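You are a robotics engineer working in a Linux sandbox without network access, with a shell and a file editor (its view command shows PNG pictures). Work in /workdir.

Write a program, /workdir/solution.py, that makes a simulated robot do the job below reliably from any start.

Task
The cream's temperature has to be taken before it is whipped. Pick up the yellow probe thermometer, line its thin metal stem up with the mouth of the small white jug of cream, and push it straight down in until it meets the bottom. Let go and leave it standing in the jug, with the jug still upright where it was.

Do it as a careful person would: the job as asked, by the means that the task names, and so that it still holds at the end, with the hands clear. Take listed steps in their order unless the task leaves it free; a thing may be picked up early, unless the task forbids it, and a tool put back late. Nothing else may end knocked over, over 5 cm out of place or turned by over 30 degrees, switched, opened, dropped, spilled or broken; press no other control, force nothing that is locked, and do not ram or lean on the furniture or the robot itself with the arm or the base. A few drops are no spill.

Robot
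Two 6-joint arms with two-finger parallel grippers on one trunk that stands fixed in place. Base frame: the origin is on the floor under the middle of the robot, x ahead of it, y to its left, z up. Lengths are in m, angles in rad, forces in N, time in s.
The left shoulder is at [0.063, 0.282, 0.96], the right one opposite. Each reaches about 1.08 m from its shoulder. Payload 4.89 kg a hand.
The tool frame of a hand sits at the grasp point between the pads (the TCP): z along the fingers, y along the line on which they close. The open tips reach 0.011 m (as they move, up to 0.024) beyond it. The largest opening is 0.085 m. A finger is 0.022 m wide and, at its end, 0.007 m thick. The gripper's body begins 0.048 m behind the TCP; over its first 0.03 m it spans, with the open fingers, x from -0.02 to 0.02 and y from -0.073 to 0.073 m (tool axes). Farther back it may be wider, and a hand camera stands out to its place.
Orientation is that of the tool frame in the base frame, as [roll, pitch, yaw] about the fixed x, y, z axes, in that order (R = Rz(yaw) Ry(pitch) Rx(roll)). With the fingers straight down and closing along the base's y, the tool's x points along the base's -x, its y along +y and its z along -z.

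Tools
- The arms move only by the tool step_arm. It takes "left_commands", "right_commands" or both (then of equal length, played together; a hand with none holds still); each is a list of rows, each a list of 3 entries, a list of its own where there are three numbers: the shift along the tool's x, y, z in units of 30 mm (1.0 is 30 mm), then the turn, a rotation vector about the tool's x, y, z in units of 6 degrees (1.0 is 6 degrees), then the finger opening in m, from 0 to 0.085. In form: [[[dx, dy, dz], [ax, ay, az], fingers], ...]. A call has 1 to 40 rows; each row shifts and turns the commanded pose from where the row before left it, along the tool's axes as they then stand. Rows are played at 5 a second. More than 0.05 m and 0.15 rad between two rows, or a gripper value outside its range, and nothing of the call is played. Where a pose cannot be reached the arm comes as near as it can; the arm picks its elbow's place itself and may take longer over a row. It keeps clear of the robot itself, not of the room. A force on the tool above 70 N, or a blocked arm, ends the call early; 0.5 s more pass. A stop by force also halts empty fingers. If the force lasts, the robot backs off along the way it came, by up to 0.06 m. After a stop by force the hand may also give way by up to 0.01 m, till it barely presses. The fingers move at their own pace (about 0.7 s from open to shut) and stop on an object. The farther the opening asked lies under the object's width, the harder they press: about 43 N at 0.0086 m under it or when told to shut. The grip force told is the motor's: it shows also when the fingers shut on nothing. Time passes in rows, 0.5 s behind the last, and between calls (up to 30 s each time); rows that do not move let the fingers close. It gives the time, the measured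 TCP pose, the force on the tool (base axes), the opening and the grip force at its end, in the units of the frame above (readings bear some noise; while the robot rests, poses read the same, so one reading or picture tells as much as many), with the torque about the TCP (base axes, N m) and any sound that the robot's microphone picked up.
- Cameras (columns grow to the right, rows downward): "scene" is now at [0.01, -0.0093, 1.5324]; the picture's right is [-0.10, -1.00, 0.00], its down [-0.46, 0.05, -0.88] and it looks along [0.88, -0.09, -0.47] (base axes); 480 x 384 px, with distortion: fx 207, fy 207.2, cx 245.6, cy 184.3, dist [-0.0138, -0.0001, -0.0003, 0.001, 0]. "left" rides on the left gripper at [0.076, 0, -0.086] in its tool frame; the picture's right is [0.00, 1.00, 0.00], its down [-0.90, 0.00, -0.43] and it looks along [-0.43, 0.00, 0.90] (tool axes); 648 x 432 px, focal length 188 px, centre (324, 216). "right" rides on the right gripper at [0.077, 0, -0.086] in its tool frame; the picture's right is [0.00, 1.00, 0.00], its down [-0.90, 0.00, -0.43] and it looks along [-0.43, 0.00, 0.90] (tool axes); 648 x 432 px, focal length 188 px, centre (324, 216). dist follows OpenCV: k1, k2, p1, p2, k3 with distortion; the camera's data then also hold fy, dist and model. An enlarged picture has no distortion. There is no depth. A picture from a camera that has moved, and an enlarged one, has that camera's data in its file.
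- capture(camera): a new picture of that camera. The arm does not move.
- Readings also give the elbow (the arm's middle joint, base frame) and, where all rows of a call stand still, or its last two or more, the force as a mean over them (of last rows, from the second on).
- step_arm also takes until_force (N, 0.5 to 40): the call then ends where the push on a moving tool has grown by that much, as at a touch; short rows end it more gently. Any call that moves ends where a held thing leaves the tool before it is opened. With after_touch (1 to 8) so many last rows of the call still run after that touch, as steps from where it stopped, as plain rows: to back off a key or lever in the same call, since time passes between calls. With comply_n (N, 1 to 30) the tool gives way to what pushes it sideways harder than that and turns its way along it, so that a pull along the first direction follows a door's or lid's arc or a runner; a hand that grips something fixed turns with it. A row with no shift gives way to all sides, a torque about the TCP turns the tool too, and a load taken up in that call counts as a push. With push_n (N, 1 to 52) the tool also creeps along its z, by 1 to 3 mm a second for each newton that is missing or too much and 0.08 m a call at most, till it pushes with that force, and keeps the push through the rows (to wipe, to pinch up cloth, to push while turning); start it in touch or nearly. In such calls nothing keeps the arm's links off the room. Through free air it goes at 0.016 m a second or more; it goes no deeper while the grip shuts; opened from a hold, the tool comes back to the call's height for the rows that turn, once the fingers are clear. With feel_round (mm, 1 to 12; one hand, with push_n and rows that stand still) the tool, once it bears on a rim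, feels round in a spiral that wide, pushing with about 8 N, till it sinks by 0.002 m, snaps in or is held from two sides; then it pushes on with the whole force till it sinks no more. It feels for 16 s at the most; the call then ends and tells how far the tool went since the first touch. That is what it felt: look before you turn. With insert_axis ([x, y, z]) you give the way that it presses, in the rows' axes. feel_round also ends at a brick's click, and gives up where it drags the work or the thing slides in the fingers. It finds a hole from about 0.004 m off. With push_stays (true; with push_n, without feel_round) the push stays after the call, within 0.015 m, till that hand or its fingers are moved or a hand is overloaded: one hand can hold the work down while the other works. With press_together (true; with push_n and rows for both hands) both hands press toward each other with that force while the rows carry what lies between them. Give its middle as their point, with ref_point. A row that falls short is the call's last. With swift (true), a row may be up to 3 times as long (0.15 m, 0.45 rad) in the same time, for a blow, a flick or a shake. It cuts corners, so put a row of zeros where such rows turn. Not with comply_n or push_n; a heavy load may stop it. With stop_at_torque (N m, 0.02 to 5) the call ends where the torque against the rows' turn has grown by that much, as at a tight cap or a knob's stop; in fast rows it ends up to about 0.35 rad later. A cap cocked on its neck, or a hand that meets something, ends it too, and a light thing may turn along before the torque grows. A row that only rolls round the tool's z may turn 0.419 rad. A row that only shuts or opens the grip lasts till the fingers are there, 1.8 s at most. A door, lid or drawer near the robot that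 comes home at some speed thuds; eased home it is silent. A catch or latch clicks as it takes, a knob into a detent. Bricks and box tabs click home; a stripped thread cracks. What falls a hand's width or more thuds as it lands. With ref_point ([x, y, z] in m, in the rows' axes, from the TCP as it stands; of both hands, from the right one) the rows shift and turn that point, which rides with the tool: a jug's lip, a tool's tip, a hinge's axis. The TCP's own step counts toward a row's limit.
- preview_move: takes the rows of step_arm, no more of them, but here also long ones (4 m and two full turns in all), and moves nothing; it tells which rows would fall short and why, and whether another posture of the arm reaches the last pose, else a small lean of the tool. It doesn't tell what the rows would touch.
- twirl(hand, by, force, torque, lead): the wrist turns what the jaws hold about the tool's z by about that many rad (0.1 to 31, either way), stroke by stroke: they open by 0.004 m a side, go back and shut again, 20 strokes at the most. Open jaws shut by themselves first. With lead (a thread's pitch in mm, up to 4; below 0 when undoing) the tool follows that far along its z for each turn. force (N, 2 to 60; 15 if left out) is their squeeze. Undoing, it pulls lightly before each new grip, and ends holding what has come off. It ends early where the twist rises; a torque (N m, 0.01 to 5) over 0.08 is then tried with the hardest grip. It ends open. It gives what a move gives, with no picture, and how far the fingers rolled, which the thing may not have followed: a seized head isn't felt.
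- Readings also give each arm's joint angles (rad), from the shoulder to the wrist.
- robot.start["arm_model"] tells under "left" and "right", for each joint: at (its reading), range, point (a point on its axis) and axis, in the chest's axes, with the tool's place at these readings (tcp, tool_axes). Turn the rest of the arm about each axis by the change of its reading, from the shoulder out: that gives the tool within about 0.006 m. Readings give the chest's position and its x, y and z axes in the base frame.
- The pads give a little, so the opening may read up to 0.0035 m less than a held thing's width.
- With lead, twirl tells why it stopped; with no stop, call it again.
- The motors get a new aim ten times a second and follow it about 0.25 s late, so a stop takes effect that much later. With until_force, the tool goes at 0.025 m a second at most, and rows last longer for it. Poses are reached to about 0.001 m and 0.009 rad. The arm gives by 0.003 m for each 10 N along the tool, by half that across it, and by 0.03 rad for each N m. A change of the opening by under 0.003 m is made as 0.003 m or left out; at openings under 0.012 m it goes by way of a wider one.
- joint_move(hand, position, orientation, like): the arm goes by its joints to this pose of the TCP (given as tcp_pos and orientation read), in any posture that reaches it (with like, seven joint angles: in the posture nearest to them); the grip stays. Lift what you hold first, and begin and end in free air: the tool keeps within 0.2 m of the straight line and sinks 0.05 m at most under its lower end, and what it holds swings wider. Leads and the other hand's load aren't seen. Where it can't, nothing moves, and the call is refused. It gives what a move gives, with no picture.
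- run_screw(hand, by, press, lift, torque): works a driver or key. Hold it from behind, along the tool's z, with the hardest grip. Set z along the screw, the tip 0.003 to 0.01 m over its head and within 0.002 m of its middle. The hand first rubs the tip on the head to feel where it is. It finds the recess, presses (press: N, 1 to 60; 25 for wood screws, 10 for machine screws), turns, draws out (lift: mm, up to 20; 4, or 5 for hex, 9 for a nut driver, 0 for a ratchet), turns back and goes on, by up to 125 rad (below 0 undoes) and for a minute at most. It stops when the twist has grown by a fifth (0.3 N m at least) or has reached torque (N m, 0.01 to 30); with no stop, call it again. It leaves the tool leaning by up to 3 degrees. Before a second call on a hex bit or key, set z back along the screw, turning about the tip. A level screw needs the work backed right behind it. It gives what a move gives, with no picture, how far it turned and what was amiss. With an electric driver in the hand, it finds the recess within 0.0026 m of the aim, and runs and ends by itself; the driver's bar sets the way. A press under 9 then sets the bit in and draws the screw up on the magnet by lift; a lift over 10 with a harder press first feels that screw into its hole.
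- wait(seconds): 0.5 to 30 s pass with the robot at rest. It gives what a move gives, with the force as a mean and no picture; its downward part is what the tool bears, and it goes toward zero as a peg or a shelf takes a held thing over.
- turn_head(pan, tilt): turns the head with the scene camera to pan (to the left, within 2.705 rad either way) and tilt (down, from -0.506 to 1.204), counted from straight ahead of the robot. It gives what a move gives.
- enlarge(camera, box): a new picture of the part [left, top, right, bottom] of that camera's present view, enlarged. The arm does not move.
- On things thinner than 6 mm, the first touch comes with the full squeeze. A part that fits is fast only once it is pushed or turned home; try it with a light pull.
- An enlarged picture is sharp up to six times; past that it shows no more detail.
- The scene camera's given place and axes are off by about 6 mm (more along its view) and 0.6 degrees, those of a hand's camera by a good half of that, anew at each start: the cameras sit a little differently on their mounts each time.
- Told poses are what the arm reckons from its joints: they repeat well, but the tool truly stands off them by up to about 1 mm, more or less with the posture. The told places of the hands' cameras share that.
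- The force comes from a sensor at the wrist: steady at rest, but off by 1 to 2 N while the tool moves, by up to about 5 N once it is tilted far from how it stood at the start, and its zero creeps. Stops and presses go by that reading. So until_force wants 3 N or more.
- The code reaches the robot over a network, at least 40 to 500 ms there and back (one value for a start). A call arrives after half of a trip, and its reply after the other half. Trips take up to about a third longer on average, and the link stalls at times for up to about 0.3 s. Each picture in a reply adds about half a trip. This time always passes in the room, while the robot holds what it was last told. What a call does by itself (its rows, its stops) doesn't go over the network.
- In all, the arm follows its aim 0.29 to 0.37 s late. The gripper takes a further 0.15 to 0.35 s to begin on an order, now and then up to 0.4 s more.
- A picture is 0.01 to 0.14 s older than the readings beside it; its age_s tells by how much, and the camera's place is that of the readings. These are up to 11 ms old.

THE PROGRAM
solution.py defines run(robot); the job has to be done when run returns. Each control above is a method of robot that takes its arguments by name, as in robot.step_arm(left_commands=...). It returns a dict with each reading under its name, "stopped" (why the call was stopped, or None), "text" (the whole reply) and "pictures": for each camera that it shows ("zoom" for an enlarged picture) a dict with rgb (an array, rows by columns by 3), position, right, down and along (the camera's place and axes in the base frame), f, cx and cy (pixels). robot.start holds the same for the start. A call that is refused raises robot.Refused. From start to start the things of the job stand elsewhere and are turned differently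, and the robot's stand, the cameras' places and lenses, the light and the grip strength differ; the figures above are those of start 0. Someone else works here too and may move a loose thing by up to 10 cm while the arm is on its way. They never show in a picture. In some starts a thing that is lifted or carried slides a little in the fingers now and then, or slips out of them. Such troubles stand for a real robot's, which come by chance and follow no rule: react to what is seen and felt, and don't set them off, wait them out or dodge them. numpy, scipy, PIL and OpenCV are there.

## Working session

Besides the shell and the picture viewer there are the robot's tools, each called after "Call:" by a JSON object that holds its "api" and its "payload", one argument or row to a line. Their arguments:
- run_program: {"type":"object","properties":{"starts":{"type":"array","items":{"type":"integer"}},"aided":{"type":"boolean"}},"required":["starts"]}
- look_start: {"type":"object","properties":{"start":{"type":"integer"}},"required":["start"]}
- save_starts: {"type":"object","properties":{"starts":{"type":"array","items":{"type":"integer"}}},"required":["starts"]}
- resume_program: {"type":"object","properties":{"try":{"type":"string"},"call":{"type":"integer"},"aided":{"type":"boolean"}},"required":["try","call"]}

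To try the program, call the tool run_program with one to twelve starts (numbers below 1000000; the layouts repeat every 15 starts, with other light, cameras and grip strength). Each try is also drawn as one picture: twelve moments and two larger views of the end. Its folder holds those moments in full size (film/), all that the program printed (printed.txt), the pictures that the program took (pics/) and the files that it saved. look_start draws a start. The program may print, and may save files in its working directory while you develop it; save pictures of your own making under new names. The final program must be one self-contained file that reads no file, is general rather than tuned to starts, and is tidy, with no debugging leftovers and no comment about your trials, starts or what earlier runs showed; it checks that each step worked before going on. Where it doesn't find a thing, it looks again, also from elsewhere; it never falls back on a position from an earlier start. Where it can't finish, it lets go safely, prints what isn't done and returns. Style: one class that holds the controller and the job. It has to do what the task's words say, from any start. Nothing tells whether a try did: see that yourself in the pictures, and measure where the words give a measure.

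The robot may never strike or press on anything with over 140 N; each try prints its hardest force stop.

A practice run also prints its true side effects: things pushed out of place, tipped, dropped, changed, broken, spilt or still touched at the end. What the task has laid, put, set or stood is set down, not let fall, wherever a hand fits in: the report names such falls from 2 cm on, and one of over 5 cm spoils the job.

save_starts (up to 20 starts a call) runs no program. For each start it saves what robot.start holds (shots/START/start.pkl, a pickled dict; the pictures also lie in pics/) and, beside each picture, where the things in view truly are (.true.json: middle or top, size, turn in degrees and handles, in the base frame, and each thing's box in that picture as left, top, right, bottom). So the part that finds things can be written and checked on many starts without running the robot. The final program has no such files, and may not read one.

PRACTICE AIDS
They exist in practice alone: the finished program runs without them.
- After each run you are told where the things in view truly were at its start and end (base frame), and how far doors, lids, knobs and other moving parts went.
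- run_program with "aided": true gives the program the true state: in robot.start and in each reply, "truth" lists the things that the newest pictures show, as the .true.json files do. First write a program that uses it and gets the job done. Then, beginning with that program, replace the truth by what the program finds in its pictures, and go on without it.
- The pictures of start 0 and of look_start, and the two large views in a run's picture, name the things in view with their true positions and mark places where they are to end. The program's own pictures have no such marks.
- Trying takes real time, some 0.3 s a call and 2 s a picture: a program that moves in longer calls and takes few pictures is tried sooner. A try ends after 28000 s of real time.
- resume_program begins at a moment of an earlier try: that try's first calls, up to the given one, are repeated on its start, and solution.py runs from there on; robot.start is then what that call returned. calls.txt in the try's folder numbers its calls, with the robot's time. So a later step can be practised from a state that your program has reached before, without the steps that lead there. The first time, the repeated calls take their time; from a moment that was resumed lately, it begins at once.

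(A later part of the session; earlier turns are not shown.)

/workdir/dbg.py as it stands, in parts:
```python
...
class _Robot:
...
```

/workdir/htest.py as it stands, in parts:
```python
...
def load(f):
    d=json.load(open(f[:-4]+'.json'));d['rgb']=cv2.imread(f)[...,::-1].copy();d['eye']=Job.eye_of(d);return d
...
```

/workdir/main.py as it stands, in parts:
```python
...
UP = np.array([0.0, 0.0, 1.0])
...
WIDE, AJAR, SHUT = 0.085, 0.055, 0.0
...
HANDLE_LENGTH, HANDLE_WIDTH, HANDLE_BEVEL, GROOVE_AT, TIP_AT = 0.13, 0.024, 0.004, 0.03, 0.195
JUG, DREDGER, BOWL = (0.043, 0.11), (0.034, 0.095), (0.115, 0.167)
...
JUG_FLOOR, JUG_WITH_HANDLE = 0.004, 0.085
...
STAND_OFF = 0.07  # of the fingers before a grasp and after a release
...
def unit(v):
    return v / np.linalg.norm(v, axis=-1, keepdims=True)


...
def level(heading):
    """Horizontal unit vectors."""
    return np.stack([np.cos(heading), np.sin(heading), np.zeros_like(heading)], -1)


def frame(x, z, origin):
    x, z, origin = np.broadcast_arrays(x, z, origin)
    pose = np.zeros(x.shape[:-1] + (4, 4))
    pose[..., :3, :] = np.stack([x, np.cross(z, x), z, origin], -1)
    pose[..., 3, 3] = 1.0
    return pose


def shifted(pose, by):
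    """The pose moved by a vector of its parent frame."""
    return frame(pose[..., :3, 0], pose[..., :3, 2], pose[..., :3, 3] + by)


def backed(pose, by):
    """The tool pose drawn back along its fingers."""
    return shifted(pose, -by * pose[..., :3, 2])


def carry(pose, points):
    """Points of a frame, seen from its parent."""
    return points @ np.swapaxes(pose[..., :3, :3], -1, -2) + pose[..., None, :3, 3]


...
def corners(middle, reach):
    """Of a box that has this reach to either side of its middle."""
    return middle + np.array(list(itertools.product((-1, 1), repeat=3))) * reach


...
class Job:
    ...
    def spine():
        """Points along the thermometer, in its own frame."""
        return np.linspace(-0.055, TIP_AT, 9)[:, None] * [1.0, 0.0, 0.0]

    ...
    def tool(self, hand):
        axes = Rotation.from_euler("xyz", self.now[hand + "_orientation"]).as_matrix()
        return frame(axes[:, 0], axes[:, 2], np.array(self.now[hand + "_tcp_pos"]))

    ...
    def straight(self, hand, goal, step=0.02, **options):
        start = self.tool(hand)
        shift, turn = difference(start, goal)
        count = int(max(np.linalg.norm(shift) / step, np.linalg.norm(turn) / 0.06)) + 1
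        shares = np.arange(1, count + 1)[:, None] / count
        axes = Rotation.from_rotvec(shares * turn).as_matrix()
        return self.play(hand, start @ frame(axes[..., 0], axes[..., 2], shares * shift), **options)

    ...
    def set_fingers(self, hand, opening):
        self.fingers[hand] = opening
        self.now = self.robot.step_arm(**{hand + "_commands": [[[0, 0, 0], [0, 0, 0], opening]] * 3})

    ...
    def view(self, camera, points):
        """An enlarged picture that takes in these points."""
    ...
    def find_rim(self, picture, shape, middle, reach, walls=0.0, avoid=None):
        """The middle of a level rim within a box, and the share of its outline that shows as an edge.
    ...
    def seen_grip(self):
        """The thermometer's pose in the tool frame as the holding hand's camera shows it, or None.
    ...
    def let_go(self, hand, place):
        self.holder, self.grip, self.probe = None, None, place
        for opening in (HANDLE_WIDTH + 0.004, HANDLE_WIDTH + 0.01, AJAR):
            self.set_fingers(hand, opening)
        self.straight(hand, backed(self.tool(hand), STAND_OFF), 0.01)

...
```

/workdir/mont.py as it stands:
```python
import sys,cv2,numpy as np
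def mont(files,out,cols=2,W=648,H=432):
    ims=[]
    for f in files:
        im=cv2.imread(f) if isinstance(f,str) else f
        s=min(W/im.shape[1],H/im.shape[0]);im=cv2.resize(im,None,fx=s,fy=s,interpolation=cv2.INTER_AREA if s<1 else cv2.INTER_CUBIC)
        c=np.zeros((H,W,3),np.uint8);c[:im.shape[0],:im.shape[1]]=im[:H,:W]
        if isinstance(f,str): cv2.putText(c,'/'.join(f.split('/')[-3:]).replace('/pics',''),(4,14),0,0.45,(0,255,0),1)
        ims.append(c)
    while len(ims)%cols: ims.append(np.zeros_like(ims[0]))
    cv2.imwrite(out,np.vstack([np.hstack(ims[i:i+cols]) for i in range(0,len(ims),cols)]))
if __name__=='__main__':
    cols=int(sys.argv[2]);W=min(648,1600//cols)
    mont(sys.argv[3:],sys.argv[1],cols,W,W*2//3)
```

View /workdir/m.png

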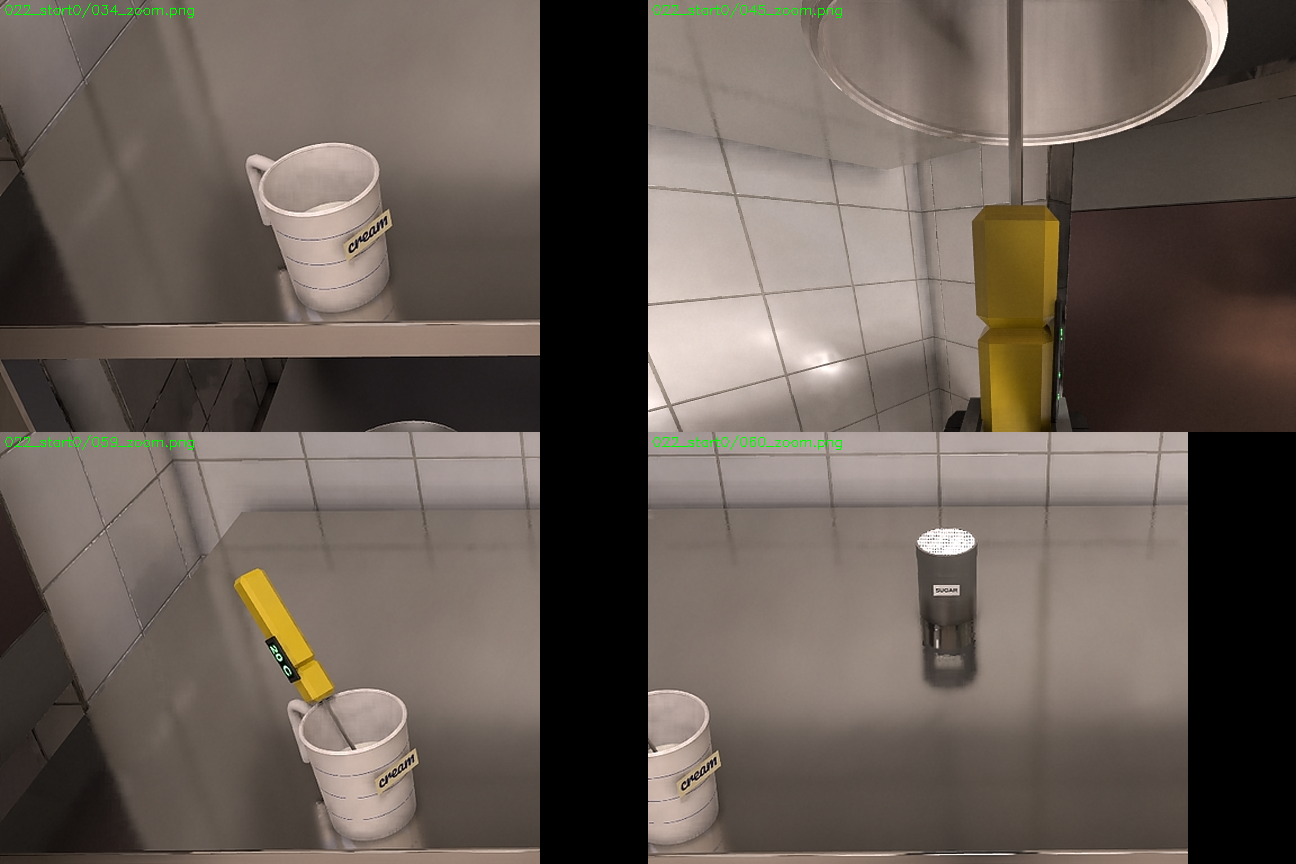

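Call:
{"api": "run_program", "payload": {
  "starts": [0,3,6,8],
  "aided": true
}}

```text
start 0: the program ran to its end; ended at 182 s after 60 calls; force stops 0; side effects: none; picture: runs/023_start0/film.png
truly, at the start (base frame, m): probe thermometer middle [0.811, -0.224, 0.882], turned -122.0 degrees; cream jug top [0.7, 0.273, 0.874], turned -122.0 degrees; cream whipper whisk middle [0.801, -0.478, 1.192], turned to 0.0 degrees (shut 0.0, open 360.0); jug of cream middle [0.712, 0.292, 0.925], turned -122.0 degrees; whipper bowl middle [0.843, -0.493, 0.969], turned -90.0 degrees
truly, at the end (base frame, m): probe thermometer middle [0.716, 0.308, 0.982], turned -118.0 degrees; cream jug top [0.699, 0.271, 0.874], turned -122.0 degrees; cream whipper whisk middle [0.801, -0.478, 1.192], turned to 0.0 degrees (shut 0.0, open 360.0)
truly, parts that move: cream whipper whisk turns from 0 (shut) to 360 (open) degrees: 0 at the start, 0 to 0 on the way, 0 at the end; cream whipper head turns from 0 (shut) to 55 (open) degrees: 55 at the start, 55 to 55 on the way, 55 at the end
case 0.028 6.0 true [0.702 0.275 1.004] [0.7   0.273 0.874] thought [0.70284271 0.27516864 0.87415384] [0.70301667 0.27536667 0.98      ]
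heading 232.5 toward 412.5
leaned t=62 ([0.726, 0.305, 1.004], -125.0, 84, [0.873, 1.134]) [0.7, 0.273, 0.874]
open t=64 ([0.716, 0.307, 0.982], -118.0, 56, [0.867, 1.097]) [0.699, 0.271, 0.874]
open t=65 ([0.716, 0.308, 0.982], -118.0, 56, [0.867, 1.097]) [0.699, 0.271, 0.874]
open t=68 ([0.716, 0.308, 0.982], -118.0, 56, [0.867, 1.097]) [0.699, 0.271, 0.874]
back t=70 ([0.716, 0.308, 0.982], -118.0, 56, [0.867, 1.097]) [0.699, 0.271, 0.874]
parked t=78 ([0.716, 0.308, 0.982], -118.0, 56, [0.867, 1.097]) [0.699, 0.271, 0.874]
wait t=99 ([0.716, 0.308, 0.982], -118.0, 56, [0.867, 1.097]) [0.699, 0.271, 0.874]
wait t=120 ([0.716, 0.308, 0.982], -118.0, 56, [0.867, 1.097]) [0.699, 0.271, 0.874]
wait t=140 ([0.716, 0.308, 0.982], -118.0, 56, [0.867, 1.097]) [0.699, 0.271, 0.874]
wait t=161 ([0.716, 0.308, 0.982], -118.0, 56, [0.867, 1.097]) [0.699, 0.271, 0.874]
wait t=182 ([0.716, 0.308, 0.982], -118.0, 56, [0.867, 1.097]) [0.699, 0.271, 0.874]
Not done: the thermometer was not left standing in the jug as asked (experiment over).

start 3: the program ran to its end; ended at 187 s after 64 calls; force stops 0; side effects: none; picture: runs/023_start3/film.png
truly, at the start (base frame, m): probe thermometer middle [0.755, -0.072, 0.882], turned -86.0 degrees; jug of cream middle [0.872, 0.147, 0.925], turned -107.0 degrees
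truly, at the end (base frame, m): probe thermometer middle [0.903, 0.147, 1.004], turned -150.0 degrees
case 0.031 4.3 true [0.865 0.127 1.004] [0.865 0.125 0.874] thought [0.86542741 0.12743164 0.87399777] [0.8542539  0.11660035 0.98      ]
heading 210.00000000000003 toward 390.0
leaned t=68 ([0.901, 0.146, 1.004], -149.0, 87, [0.874, 1.134]) None
open t=70 ([0.903, 0.147, 1.004], -150.0, 86, [0.873, 1.134]) None
open t=72 ([0.903, 0.147, 1.004], -150.0, 86, [0.873, 1.134]) None
open t=74 ([0.903, 0.147, 1.004], -150.0, 86, [0.873, 1.134]) None
back t=76 ([0.903, 0.147, 1.004], -150.0, 86, [0.873, 1.134]) None
parked t=84 ([0.903, 0.147, 1.004], -150.0, 86, [0.873, 1.134]) None
wait t=104 ([0.903, 0.147, 1.004], -150.0, 86, [0.873, 1.134]) None
wait t=125 ([0.903, 0.147, 1.004], -150.0, 86, [0.873, 1.134]) None
wait t=146 ([0.903, 0.147, 1.004], -150.0, 86, [0.873, 1.134]) None
wait t=166 ([0.903, 0.147, 1.004], -150.0, 86, [0.873, 1.134]) None
wait t=187 ([0.903, 0.147, 1.004], -150.0, 86, [0.873, 1.134]) None
Not done: the thermometer was not left standing in the jug as asked (experiment over).

start 6: the program ran to its end; ended at 185 s after 60 calls; force stops 0; side effects: none; picture: runs/023_start6/film.png
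truly, at the start (base frame, m): probe thermometer middle [0.935, -0.229, 0.882], turned -57.0 degrees; cream jug top [0.786, 0.258, 0.874], turned -134.0 degrees; jug of cream middle [0.802, 0.274, 0.925], turned -134.0 degrees; cream whipper whisk middle [0.851, -0.478, 1.192], turned to 0.0 degrees (shut 0.0, open 360.0)
truly, at the end (base frame, m): probe thermometer middle [0.776, 0.219, 0.982], turned 74.0 degrees; cream jug top [0.787, 0.257, 0.874], turned -136.0 degrees
truly, parts that move: cream whipper whisk turns from 0 (shut) to 360 (open) degrees: 0 at the start, 0 to 0 on the way, 0 at the end; cream whipper head turns from 0 (shut) to 55 (open) degrees: 55 at the start, 55 to 55 on the way, 55 at the end
case 0.024 8.1 true [0.79  0.26  1.004] [0.786 0.258 0.874] thought [0.78705924 0.25790404 0.874     ] [0.790285  0.2599975 0.98     ]
heading 210.00000000000003 toward 315.00000000000006
leaned t=66 ([0.813, 0.226, 1.003], 124.0, 89, [0.873, 1.134]) [0.786, 0.258, 0.874]
open t=68 ([0.813, 0.225, 1.003], 124.0, 89, [0.872, 1.133]) [0.786, 0.258, 0.874]
open t=70 ([0.813, 0.225, 1.002], 125.0, 89, [0.872, 1.133]) [0.786, 0.258, 0.874]
open t=72 ([0.815, 0.224, 1.0], 125.0, 88, [0.871, 1.129]) [0.786, 0.258, 0.874]
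back t=74 ([0.776, 0.219, 0.982], 74.0, 117, [0.865, 1.098]) [0.787, 0.257, 0.874]
parked t=81 ([0.776, 0.219, 0.982], 74.0, 117, [0.865, 1.098]) [0.787, 0.257, 0.874]
wait t=102 ([0.776, 0.219, 0.982], 74.0, 117, [0.865, 1.098]) [0.787, 0.257, 0.874]
wait t=123 ([0.776, 0.219, 0.982], 74.0, 117, [0.865, 1.098]) [0.787, 0.257, 0.874]
wait t=143 ([0.776, 0.219, 0.982], 74.0, 117, [0.865, 1.098]) [0.787, 0.257, 0.874]
wait t=164 ([0.776, 0.219, 0.982], 74.0, 117, [0.865, 1.098]) [0.787, 0.257, 0.874]
wait t=185 ([0.776, 0.219, 0.982], 74.0, 117, [0.865, 1.098]) [0.787, 0.257, 0.874]
Not done: the thermometer was not left standing in the jug as asked (experiment over).

start 8: the program ran to its end; ended at 185 s after 59 calls; force stops 0; side effects: none; picture: runs/023_start8/film.png
truly, at the start (base frame, m): probe thermometer middle [0.788, 0.184, 0.882], turned 132.0 degrees; cream jug top [0.958, 0.396, 0.874], turned -26.0 degrees
truly, at the end (base frame, m): probe thermometer middle [0.998, 0.398, 0.981], turned -176.0 degrees; cream jug top [0.957, 0.395, 0.874], turned -26.0 degrees
case 0.018 11.2 true [0.958 0.396 1.004] [0.958 0.396 0.874] thought [0.95792596 0.39536841 0.87408389] [0.95769 0.39553 0.98   ]
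heading 187.5 toward 352.49999999999994
leaned t=62 ([1.0, 0.39, 1.002], 172.0, 79, [0.871, 1.132]) [0.958, 0.396, 0.874]
open t=65 ([0.998, 0.398, 0.981], -176.0, 99, [0.867, 1.096]) [0.957, 0.395, 0.874]
open t=67 ([0.998, 0.398, 0.981], -176.0, 99, [0.867, 1.096]) [0.957, 0.395, 0.874]
open t=69 ([0.998, 0.398, 0.981], -176.0, 99, [0.867, 1.096]) [0.957, 0.395, 0.874]
back t=72 ([0.998, 0.398, 0.981], -176.0, 99, [0.867, 1.096]) [0.957, 0.395, 0.874]
parked t=79 ([0.998, 0.398, 0.981], -176.0, 99, [0.867, 1.096]) [0.957, 0.395, 0.874]
wait t=100 ([0.998, 0.398, 0.981], -176.0, 99, [0.867, 1.096]) [0.957, 0.395, 0.874]
wait t=121 ([0.998, 0.398, 0.981], -176.0, 99, [0.867, 1.096]) [0.957, 0.395, 0.874]
wait t=142 ([0.998, 0.398, 0.981], -176.0, 99, [0.867, 1.096]) [0.957, 0.395, 0.874]
wait t=163 ([0.998, 0.398, 0.981], -176.0, 99, [0.867, 1.096]) [0.957, 0.395, 0.874]
wait t=184 ([0.998, 0.398, 0.981], -176.0, 99, [0.867, 1.096]) [0.957, 0.395, 0.874]
Not done: the thermometer was not left standing in the jug as asked (experiment over).
```

```bash
cd /workdir && python3 - <<'EOF'
import json,glob
f=sorted(glob.glob('shots/0/pics/*scene*.true.json'))[0]
print(json.dumps(json.load(open(f)))[:2500])
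EOF
ls runs/023_start3/pics | tail -12 | tr '\n' ' '; python3 - <<'EOF'
import re,glob,numpy as np
for d in sorted(glob.glob('/workdir/runs/02[12]_*')):
    L=open(glob.glob(d+'/**/log.txt',recursive=True)[0]).read().split('\n')
    i=max(k for k,l in enumerate(L) if '> push_in' in l)
    head=float(re.search(r'> rest_on_rim \(([-\d.]+)',"\n".join(L[i:])).group(1))
    j=[k for k in range(i,len(L)) if 'find_rim' in L[k]][0]
    nums=lambda s:np.array([float(x) for x in re.findall(r'-?\d+\.\d*',s)])
    a=nums(L[j]); tip=a[2:4]; rim=a[5:7]; sh=a[8]
    m=re.search(r'TH \[(.*?)\].*JUG \[(.*?)\]',L[j-1])
    g=[l for l in L[i:j] if 'check_grip' in l][0]; tilt=np.degrees(np.arcsin(nums(g)[5]))
    if not m: print(d,'no truth',sh); continue
    th,jg=nums(m.group(1))[:2],nums(m.group(2))[:2]
    e=(rim-tip)-(jg-th); u=np.array([np.cos(head),np.sin(head)]); v=np.array([-u[1],u[0]])
    print(d[-14:],'tilt %.0f share %.2f  true off along %.1f lat %.1f | err along %.1f lat %.1f'%(tilt,sh,(jg-th)@u*1e3,(jg-th)@v*1e3,e@u*1e3,e@v*1e3))
EOF
```

```text
{"time_s": 0.0, "things": [{"name": "probe thermometer", "centre": [0.811, -0.224, 0.882], "size": [0.26, 0.024, 0.024], "yaw": -122.0, "tilt": 0, "foot_top_z": [0.87, 0.894], "box": [248, 213, 298, 229]}, {"name": "cream jug", "top": [0.7, 0.273, 0.874], "size": [0.054, 0.054], "yaw": -122.0}, {"name": "cream whipper whisk", "centre": [0.801, -0.478, 1.192], "moves": "turns", "axis": [0.77, -0.28, 0.57], "pivot": [0.869, -0.503, 1.243], "now": 0.0, "shut_open": [0.0, 360.0], "box": [327, 156, 341, 177]}, {"name": "jug of cream", "centre": [0.712, 0.292, 0.925], "size": [0.136, 0.09, 0.11], "yaw": -122.0, "tilt": 0, "foot_top_z": [0.87, 0.98], "handles": [[0.744, 0.343, 0.93]], "box": [146, 221, 174, 255]}, {"name": "whipper bowl", "centre":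 [0.843, -0.493, 0.969], "size": [0.23, 0.23, 0.135], "yaw": -90.0, "tilt": 0, "foot_top_z": [0.902, 1.037], "box": [303, 178, 353, 218]}]}
067_zoom.json 067_zoom.png 070_zoom.json 070_zoom.png 073_zoom.json 073_zoom.png 076_zoom.json 076_zoom.png 079_zoom.json 079_zoom.png 082_zoom.json 082_zoom.png uns/021_start1 tilt 20 share 0.53  true off along -1.6 lat 3.8 | err along 5.7 lat 0.3
/workdir/runs/021_start12 no truth 0.7023
uns/021_start2 tilt 6 share 0.55  true off along -0.5 lat -1.3 | err along 3.5 lat 0.5
uns/021_start3 tilt 11 share 0.49  true off along 0.7 lat 2.1 | err along 10.7 lat 2.5
uns/021_start6 tilt 29 share 0.70  true off along 4.2 lat -3.3 | err along 3.0 lat 0.0
uns/021_start7 tilt 11 share 0.48  true off along -5.8 lat -1.8 | err along 10.1 lat -4.4
uns/022_start0 tilt 5 share 0.42  true off along 2.0 lat -1.0 | err along 4.4 lat 1.0
ns/022_start10 tilt 40 share 0.54  true off along 1.3 lat 1.9 | err along 2.6 lat 0.3
ns/022_start11 tilt 24 share 0.61  true off along -5.2 lat 1.3 | err along 8.1 lat -1.5
ns/022_start13 tilt 5 share 0.58  true off along -1.1 lat 2.8 | err along 7.6 lat -2.6
ns/022_start14 tilt 23 share 0.63  true off along -2.3 lat -5.3 | err along 10.4 lat 0.4
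uns/022_start4 tilt 19 share 0.56  true off along -0.3 lat 2.0 | err along 0.2 lat 0.1
/workdir/runs/022_start5 no truth 0.7201
uns/022_start8 tilt 5 share 0.55  true off along 2.0 lat -0.3 | err along 5.7 lat 0.2
uns/022_start9 tilt 20 share 0.65  true off along -1.7 lat -1.5 | err along 7.2 lat 0.9
```

View /workdir/start0/pics/000_scene.png

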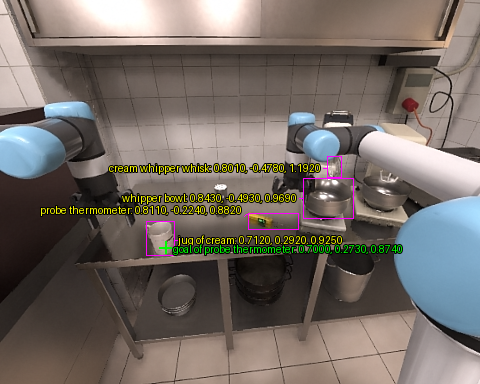

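View /workdir/runs/023_start3/film.png

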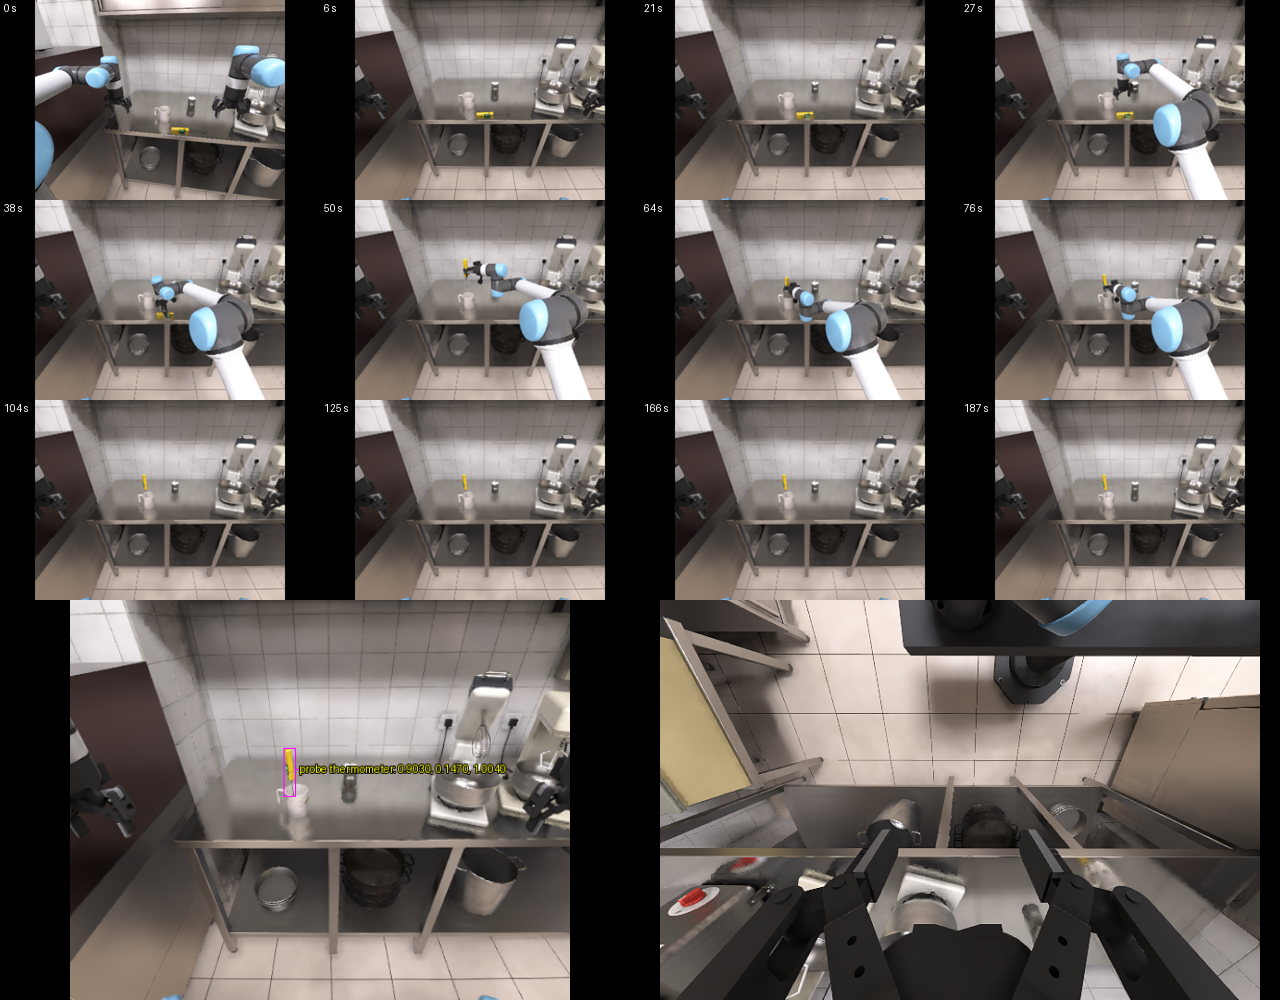

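```bash
cd /workdir && python3 - <<'EOF'
import glob,re,os,json
from mont import mont
fs=[]
for d in sorted(glob.glob('runs/02[12]_*')):
    pics=sorted(glob.glob(d+'/pics/*.png'))
    k=max(i for i,p in enumerate(pics) if p.endswith('scene.png'))
    fs.append(pics[k-1])
print(fs); print(json.load(open(fs[0][:-3]+'json')))
mont(fs,'m.png',3,520,346)
EOF
```

```text
['runs/021_start1/pics/085_zoom.png', 'runs/021_start12/pics/090_zoom.png', 'runs/021_start2/pics/051_zoom.png', 'runs/021_start3/pics/045_zoom.png', 'runs/021_start6/pics/045_zoom.png', 'runs/021_start7/pics/083_zoom.png', 'runs/022_start0/pics/045_zoom.png', 'runs/022_start10/pics/083_zoom.png', 'runs/022_start11/pics/105_zoom.png', 'runs/022_start13/pics/065_zoom.png', 'runs/022_start14/pics/103_zoom.png', 'runs/022_start4/pics/124_zoom.png', 'runs/022_start5/pics/083_zoom.png', 'runs/022_start8/pics/043_zoom.png', 'runs/022_start9/pics/107_zoom.png']
{'position': [0.7231, 0.041, 1.0458], 'right': [-0.792, 0.6105, 0.005], 'down': [-0.056, -0.0807, 0.9952], 'along': [0.608, 0.7879, 0.0981], 'f': 430.1, 'cx': 366.4, 'cy': 494.6, 'age_s': 0.044}
```

View /workdir/m.png

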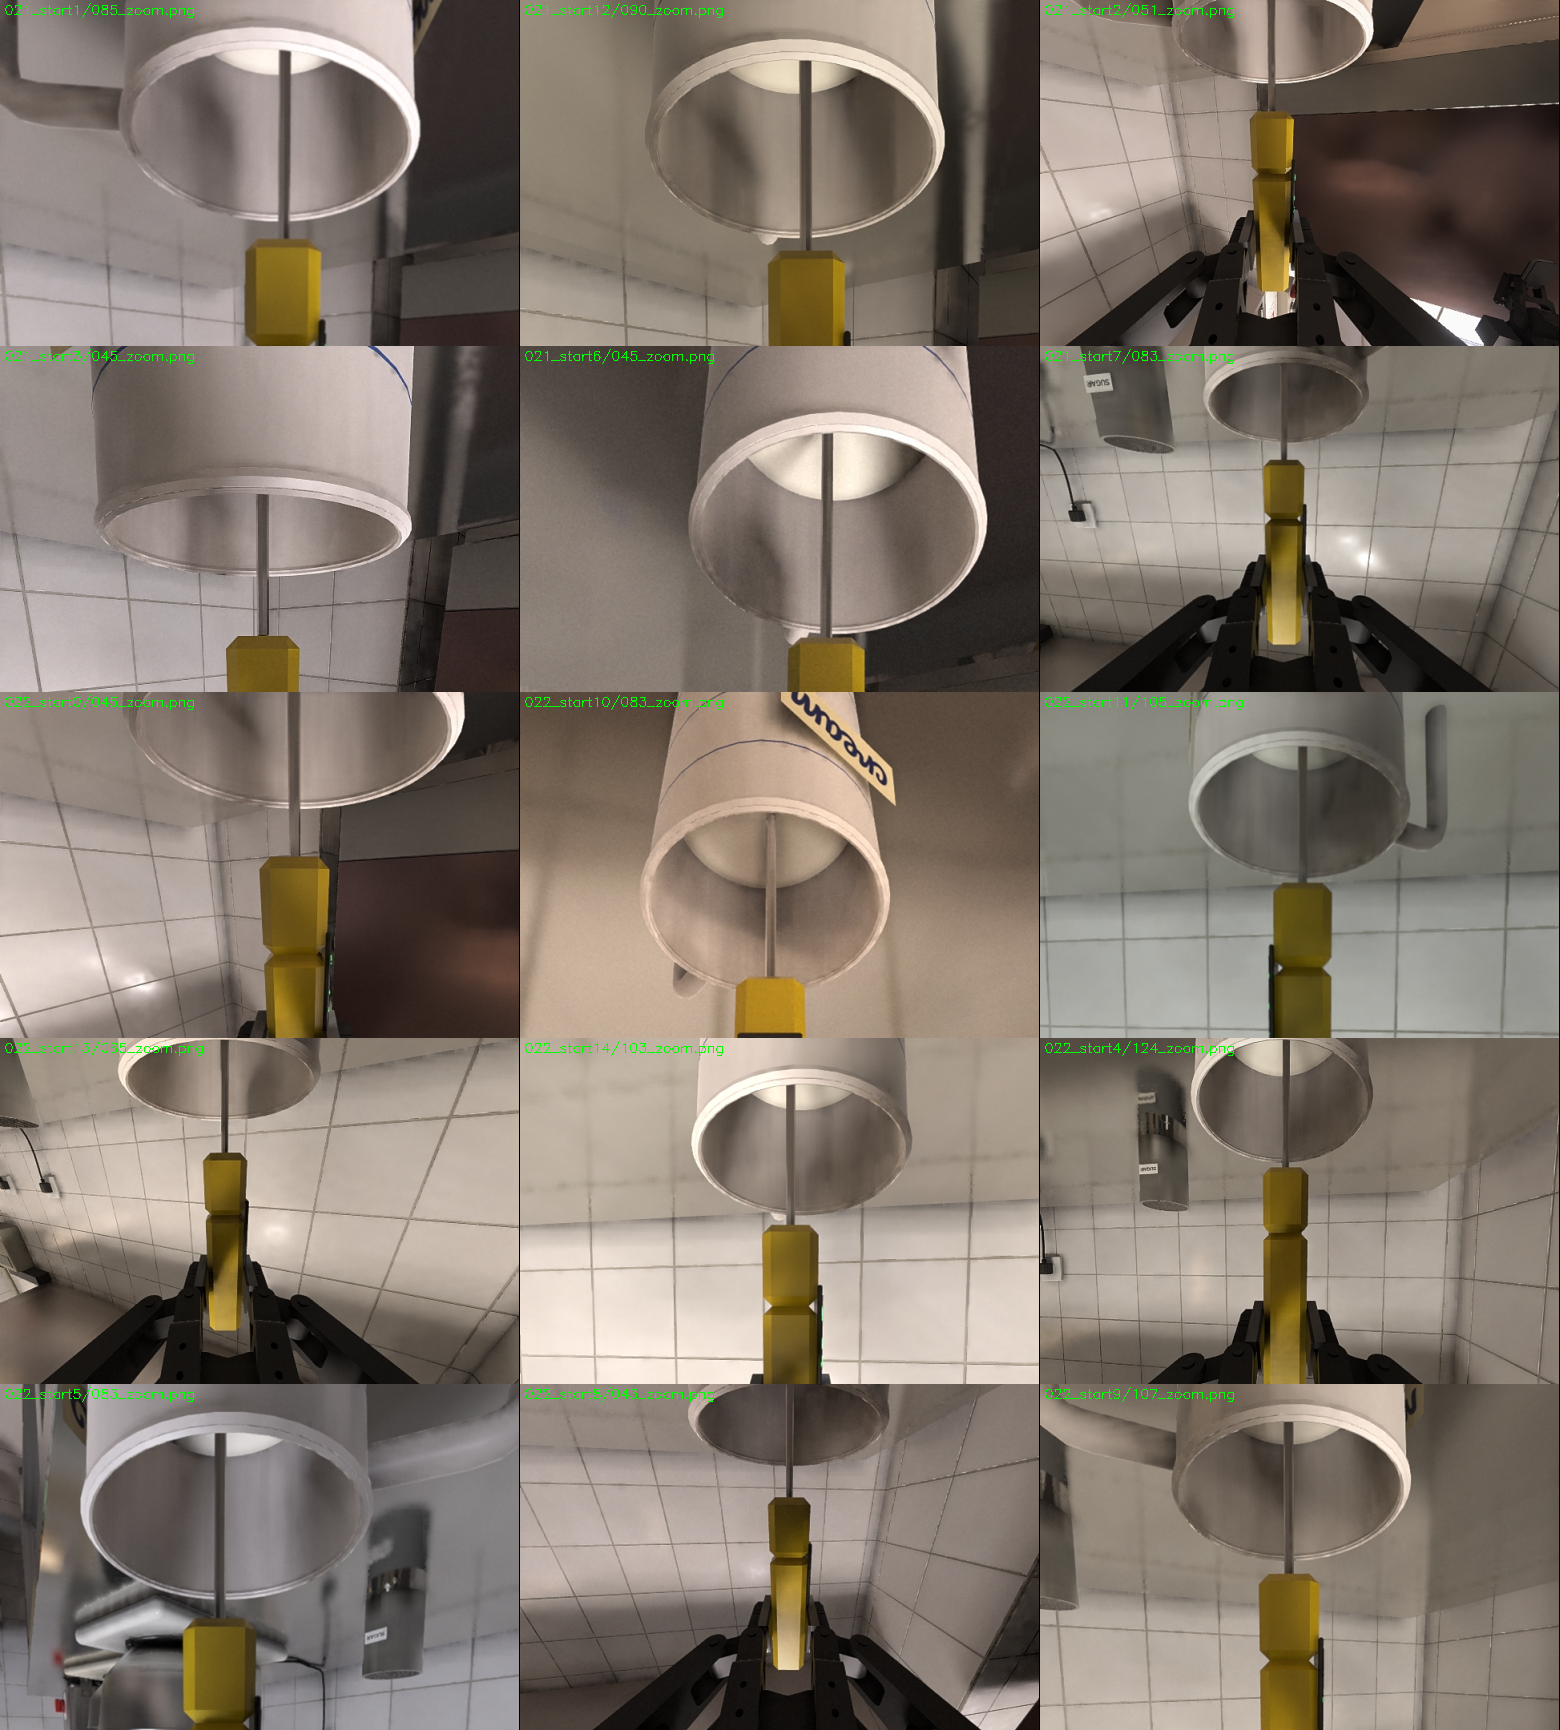

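```bash
cd /workdir && cp main.py main_v3.py && cat > exp_lean.py <<'EOF'

# ---- experiment: nearly upright rest
import pickle
TRIALS=[(3,0,-1),(3,0,1),(2,0,-1),(2,0,1),(4,0,-1),(4,0,1),(3,.4,-1),(3,-.4,1),(1.2,0,-1),(3,.8,1),(3,-.8,-1),(5,0,-1),(5,0,1),(3,1.3,-1),(3,-1.3,1)]
class Exp(Job):
    k=0; dumps=[]
    def truth(self,cam='scene'):
        box=[60,70,360,310] if cam=='scene' else [100,0,548,300]
        T={t['name']:t for t in self.robot.enlarge(camera=cam,box=box)['truth']}
        return T.get('probe thermometer'),T.get('cream jug'),T.get('jug of cream')
    def rest_on_rim(self,heading):
        hand=self.holder
        while self.k<len(TRIALS):
            a,b,s=TRIALS[self.k]; self.k+=1
            seen=self.seen_grip()
            if seen is not None:
                sunk=self.counter+JUG_FLOOR-carry(self.tool(hand)@seen,self.spine())[-1,2]
                self.grip=shifted(seen,-sunk*seen[:3,0])
            tip=self.tip(); u=level(heading); v=level(heading+np.pi/2)
            def pose(tp,ax):
                ax=unit(ax); return frame(-ax,unit(u-(u@ax)*ax),tp+TIP_AT*ax)@np.linalg.inv(self.grip)
            mid=np.array([*self.jug[:2],tip[2]])
            if np.linalg.norm(mid-tip)>0.01:
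                self.straight(hand,pose(tip+0.001*UP,UP),0.002); self.straight(hand,pose(mid+0.001*UP,UP),0.005)
            mouth=np.array([*self.tip()[:2],self.jug[2]])
            pic=self.view(hand,corners(mouth,[0.05,0.05,0.0]))
            rim,share=self.find_rim(pic,(0.0405,0.11),mouth,[0.015,0.015,0.003])
            t,j,jj=self.truth(hand)
            self.dumps.append((pic,self.tool(hand)@self.grip,t,j,jj,heading))
            err=np.zeros(3) if not(t and j) else (rim-mouth)-(np.array(j['top'])-t['centre'])
            self.jug=np.array([*rim[:2],self.jug[2]])
            c=np.array([*rim[:2],tip[2]]); w=s*u; wall=c+w*(0.038+0.003)
            self.straight(hand,pose(c+w*0.03+0.001*UP,UP),0.005)
            self.straight(hand,pose(wall+0.001*UP,UP),0.002)
            ax=UP+np.tan(np.radians(a))*w+np.tan(np.radians(b))*v
            foot=wall-0.0003*w-0.106*(ax-UP)
            self.straight(hand,pose(foot+0.001*UP,ax),0.001)
            self.straight(hand,pose(foot,ax),0.001)
            self.straight(hand,pose(foot,ax),0.001)
            held=self.tool(hand)@self.grip
            ra,rb=np.degrees(-held[:3,0]@w),np.degrees(-held[:3,0]@v)
            t0,j0,_=self.truth(hand)
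            out=[]
            for opening in (HANDLE_WIDTH + 0.004, HANDLE_WIDTH + 0.01, AJAR):
                self.set_fingers(hand, opening)
                t,j,jj=self.truth(hand); out.append(t and t['centre'][2])
            self.now=self.robot.wait(seconds=15)
            t,j,jj=self.truth(hand)
            if t is None: t,j,jj=self.truth()
            ok=t is not None and t['centre'][2]>=1.002
            print('trial a%.1f b%.1f s%d | reached %.2f %.2f | fit err %.1f %.1f dz %.1f sh %.2f | %s'%(a,b,s,ra,rb,err@u*1e3,err@v*1e3,(rim-mouth)[2]*1e3,share,'STANDS' if ok else 'fell'),out,
                  'moved',t and t0 and np.round((np.array(t['centre'])-t0['centre'])@np.array([w,v]).T*1e3,0),'jug',j and j['top'],jj and jj['tilt'])
            self.jug=self.jug+0.003*w
            if not ok:
                self.holder=self.grip=None; self.probe=held
                self.straight(hand, backed(self.tool(hand), STAND_OFF), 0.01)
                return False
            self.set_fingers(hand,SHUT)
        self.let_go(hand,held)
        raise RuntimeError('experiment over')
def run(robot):
    e=Exp(robot)
    try: e.run()
    finally: pickle.dump(e.dumps,open('dumps.pkl','wb'))
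EOF
cat main.py exp_lean.py > solution.py
```

```text
(no output)
```

Call:
{"api": "run_program", "payload": {
  "starts": [0,6,8],
  "aided": true
}}

```text
start 0: the program ran to its end; ended at 137 s after 73 calls; force stops 0; side effects: cream jug tipped; spilled 216 ml or g; cream jug was pushed out of place; something was spilt; picture: runs/024_start0/film.png
truly, at the start (base frame, m): probe thermometer middle [0.811, -0.224, 0.882], turned -122.0 degrees; cream jug top [0.7, 0.273, 0.874], turned -122.0 degrees; cream whipper whisk middle [0.801, -0.478, 1.192], turned to 0.0 degrees (shut 0.0, open 360.0); jug of cream middle [0.712, 0.292, 0.925], turned -122.0 degrees; whipper bowl middle [0.843, -0.493, 0.969], turned -90.0 degrees
truly, at the end (base frame, m): probe thermometer middle [0.918, 0.316, 0.882], turned -151.0 degrees; cream jug top [0.705, 0.266, 0.909], turned -87.0 degrees; cream whipper whisk middle [0.801, -0.478, 1.192], turned to 0.0 degrees (shut 0.0, open 360.0)
truly, parts that move: cream whipper whisk turns from 0 (shut) to 360 (open) degrees: 0 at the start, 0 to 0 on the way, 0 at the end; cream whipper head turns from 0 (shut) to 55 (open) degrees: 55 at the start, 55 to 55 on the way, 55 at the end
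trial a3.0 b0.0 s-1 | reached 3.38 0.12 | fit err 3.9 0.5 dz -1.8 sh 0.56 | fell [0.884, 0.882, 0.882] moved [147. 124.] jug [0.705, 0.266, 0.909] 87
Not done: the thermometer was not left standing in the jug as asked (the jug was not found standing upright).

start 6: the program ran to its end; ended at 139 s after 73 calls; force stops 0; side effects: cream jug tipped; spilled 216 ml or g; cream jug was pushed out of place; something was spilt; picture: runs/024_start6/film.png
truly, at the start (base frame, m): probe thermometer middle [0.935, -0.229, 0.882], turned -57.0 degrees; cream jug top [0.786, 0.258, 0.874], turned -134.0 degrees; jug of cream middle [0.802, 0.274, 0.925], turned -134.0 degrees; cream whipper whisk middle [0.851, -0.478, 1.192], turned to 0.0 degrees (shut 0.0, open 360.0)
truly, at the end (base frame, m): probe thermometer middle [0.988, 0.279, 0.882], turned -158.0 degrees; cream jug top [0.821, 0.249, 0.909], turned -91.0 degrees
truly, parts that move: cream whipper whisk turns from 0 (shut) to 360 (open) degrees: 0 at the start, 0 to 0 on the way, 0 at the end; cream whipper head turns from 0 (shut) to 55 (open) degrees: 55 at the start, 55 to 55 on the way, 55 at the end
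trial a3.0 b0.0 s-1 | reached 2.98 0.24 | fit err 8.3 -1.0 dz 5.1 sh 0.68 | fell [0.902, 0.882, 0.882] moved [156.  84.] jug [0.821, 0.249, 0.909] 87
Not done: the thermometer was not left standing in the jug as asked (the jug was not found standing upright).

start 8: the program ran to its end; ended at 234 s after 121 calls; force stops 0; side effects: cream jug tipped; spilled 214 ml or g; cream jug was pushed out of place; something was spilt; picture: runs/024_start8/film.png
truly, at the start (base frame, m): probe thermometer middle [0.788, 0.184, 0.882], turned 132.0 degrees; cream jug top [0.958, 0.396, 0.874], turned -26.0 degrees
truly, at the end (base frame, m): probe thermometer middle [1.072, 0.544, 0.882], turned -132.0 degrees; cream jug top [0.951, 0.432, 0.909], turned -40.0 degrees
truly, parts that move: cream whipper whisk turns from 0 (shut) to 360 (open) degrees: 0 at the start, 0 to 0 on the way, 0 at the end; cream whipper head turns from 0 (shut) to 55 (open) degrees: 55 at the start, 55 to 55 on the way, 55 at the end
trial a3.0 b0.0 s-1 | reached 2.57 -0.12 | fit err 13.6 0.0 dz 2.8 sh 0.64 | fell [0.911, 0.882, 0.882] moved [155.   0.] jug [0.951, 0.432, 0.909] 87
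Not done: the thermometer was not left standing in the jug as asked (the jug was not found standing upright).
```

```bash
cd /workdir && cat > exp_paths.py <<'EOF'

# ---- experiment: force rarely used paths
class Exp(Job):
    dragged=False; redo=2; faked=False
    def plan_grasp(self):
        if not self.dragged:
            self.dragged=True
            return None
        return super().plan_grasp()
    def put_in_jug(self):
        if not self.faked:
            self.faked=True
            self.jug=self.jug+np.array([0.04,-0.06,0])
        return super().put_in_jug()
    def rest_on_rim(self,heading):
        ok=super().rest_on_rim(heading)
        if self.redo:
            self.redo-=1; self.left_standing=None
        return ok
def run(robot):
    r=_Robot(robot)
    try:
        Exp(r).run()
    finally:
        open('log.txt','w').write('\n'.join(_LOG)+'\n')
        print('calls',r.n,'picks',sum('> pick_up' in l for l in _LOG),'drags',sum('> drag_clear' in l for l in _LOG),'lays',sum('> lay_down' in l for l in _LOG),'pushes',sum('> push_in' in l for l in _LOG),'lifts',sum('> lift_out' in l for l in _LOG))
EOF
cat main.py dbg.py exp_paths.py > solution.py
```

```text
(no output)
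```

Call:
{"api": "run_program", "payload": {
  "starts": [0,3,8,13,7,5],
  "aided": true
}}

```text
start 0: the program ran to its end; ended at 294 s after 186 calls; force stops 0; side effects: none; picture: runs/025_start0/film.png
truly, at the start (base frame, m): probe thermometer middle [0.811, -0.224, 0.882], turned -122.0 degrees; cream jug top [0.7, 0.273, 0.874], turned -122.0 degrees; cream whipper whisk middle [0.801, -0.478, 1.192], turned to 0.0 degrees (shut 0.0, open 360.0); jug of cream middle [0.712, 0.292, 0.925], turned -122.0 degrees; whipper bowl middle [0.843, -0.493, 0.969], turned -90.0 degrees
truly, at the end (base frame, m): probe thermometer middle [0.737, 0.262, 0.983], turned 165.0 degrees; cream jug top [0.699, 0.273, 0.874], turned -122.0 degrees; cream whipper whisk middle [0.801, -0.478, 1.192], turned to 0.0 degrees (shut 0.0, open 360.0)
truly, parts that move: cream whipper whisk turns from 0 (shut) to 360 (open) degrees: 0 at the start, 0 to 0 on the way, 0 at the end; cream whipper head turns from 0 (shut) to 55 (open) degrees: 55 at the start, 55 to 55 on the way, 55 at the end
Done: the thermometer stands on the bottom of the jug, resting against its rim.
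calls 186 picks 4 drags 1 lays 1 pushes 3 lifts 2

start 3: the program ran to its end; ended at 399 s after 250 calls; force stops 0; side effects: none; picture: runs/025_start3/film.png
truly, at the start (base frame, m): probe thermometer middle [0.755, -0.072, 0.882], turned -86.0 degrees; jug of cream middle [0.872, 0.147, 0.925], turned -107.0 degrees
truly, at the end (base frame, m): probe thermometer middle [0.889, 0.095, 0.982], turned 128.0 degrees; cream jug top [0.864, 0.127, 0.874], turned -111.0 degrees
Done: the thermometer stands on the bottom of the jug, resting against its rim.
calls 250 picks 6 drags 1 lays 1 pushes 3 lifts 3

start 8: the program ran to its end; ended at 333 s after 192 calls; force stops 0; side effects: none; picture: runs/025_start8/film.png
truly, at the start (base frame, m): probe thermometer middle [0.788, 0.184, 0.882], turned 132.0 degrees; cream jug top [0.958, 0.396, 0.874], turned -26.0 degrees
truly, at the end (base frame, m): probe thermometer middle [0.967, 0.359, 0.983], turned 91.0 degrees; cream jug top [0.959, 0.399, 0.874], turned -25.0 degrees
Done: the thermometer stands on the bottom of the jug, resting against its rim.
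calls 192 picks 4 drags 1 lays 1 pushes 3 lifts 2

start 13: the program ran to its end; ended at 343 s after 188 calls; force stops 0; side effects: none; picture: runs/025_start13/film.png
truly, at the start (base frame, m): probe thermometer middle [0.864, -0.105, 0.882], turned -14.0 degrees; cream jug top [1.04, 0.272, 0.874], turned 144.0 degrees; cream whipper whisk middle [0.801, -0.478, 1.192], turned to 0.0 degrees (shut 0.0, open 360.0)
truly, at the end (base frame, m): probe thermometer middle [1.03, 0.304, 0.982], turned -66.0 degrees; cream jug top [1.043, 0.266, 0.874], turned 142.0 degrees; cream whipper whisk middle [0.801, -0.478, 1.192], turned to 0.0 degrees (shut 0.0, open 360.0)
truly, parts that move: cream whipper whisk turns from 0 (shut) to 360 (open) degrees: 0 at the start, 0 to 0 on the way, 0 at the end
Done: the thermometer stands on the bottom of the jug, resting against its rim.
calls 188 picks 4 drags 1 lays 0 pushes 3 lifts 2

start 7: the program ran to its end; ended at 308 s after 170 calls; force stops 0; side effects: probe is still touched; picture: runs/025_start7/film.png
truly, at the start (base frame, m): probe thermometer middle [0.79, 0.155, 0.882], turned -115.0 degrees; cream jug top [0.966, 0.21, 0.874], turned -52.0 degrees
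truly, at the end (base frame, m): probe thermometer middle [0.956, 0.215, 1.14], turned 164.0 degrees; cream jug top [0.96, 0.208, 0.874], turned -55.0 degrees; jug of cream middle [0.947, 0.227, 0.925], turned -55.0 degrees; sugar dredger middle [1.05, 0.022, 0.917], turned -90.0 degrees; cream whipper whisk middle [0.801, -0.428, 1.192], turned to 0.0 degrees (shut 0.0, open 360.0)
truly, parts that move: cream whipper whisk turns from 0 (shut) to 360 (open) degrees: 0 at the start, 0 to 0 on the way, 0 at the end
Not done: the thermometer was not left standing in the jug as asked (no free place was found to lay the thermometer down).
calls 170 picks 3 drags 1 lays 3 pushes 4 lifts 1

start 5: the program ran to its end; ended at 263 s after 149 calls; force stops 0; side effects: none; picture: runs/025_start5/film.png
truly, at the start (base frame, m): probe thermometer middle [0.945, -0.091, 0.882], turned -63.0 degrees; jug of cream middle [0.756, 0.008, 0.925], turned -131.0 degrees
truly, at the end (base frame, m): probe thermometer middle [0.749, -0.05, 0.983], turned 121.0 degrees; cream jug top [0.727, -0.017, 0.874], turned -131.0 degrees
truly, parts that move: cream whipper whisk turns from 0 (shut) to 360 (open) degrees: 0 at the start, 0 to 0 on the way, 0 at the end; cream whipper head turns from 0 (shut) to 55 (open) degrees: 55 at the start, 55 to 55 on the way, 55 at the end
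Done: the thermometer stands on the bottom of the jug, resting against its rim.
calls 149 picks 3 drags 1 lays 0 pushes 3 lifts 2
```

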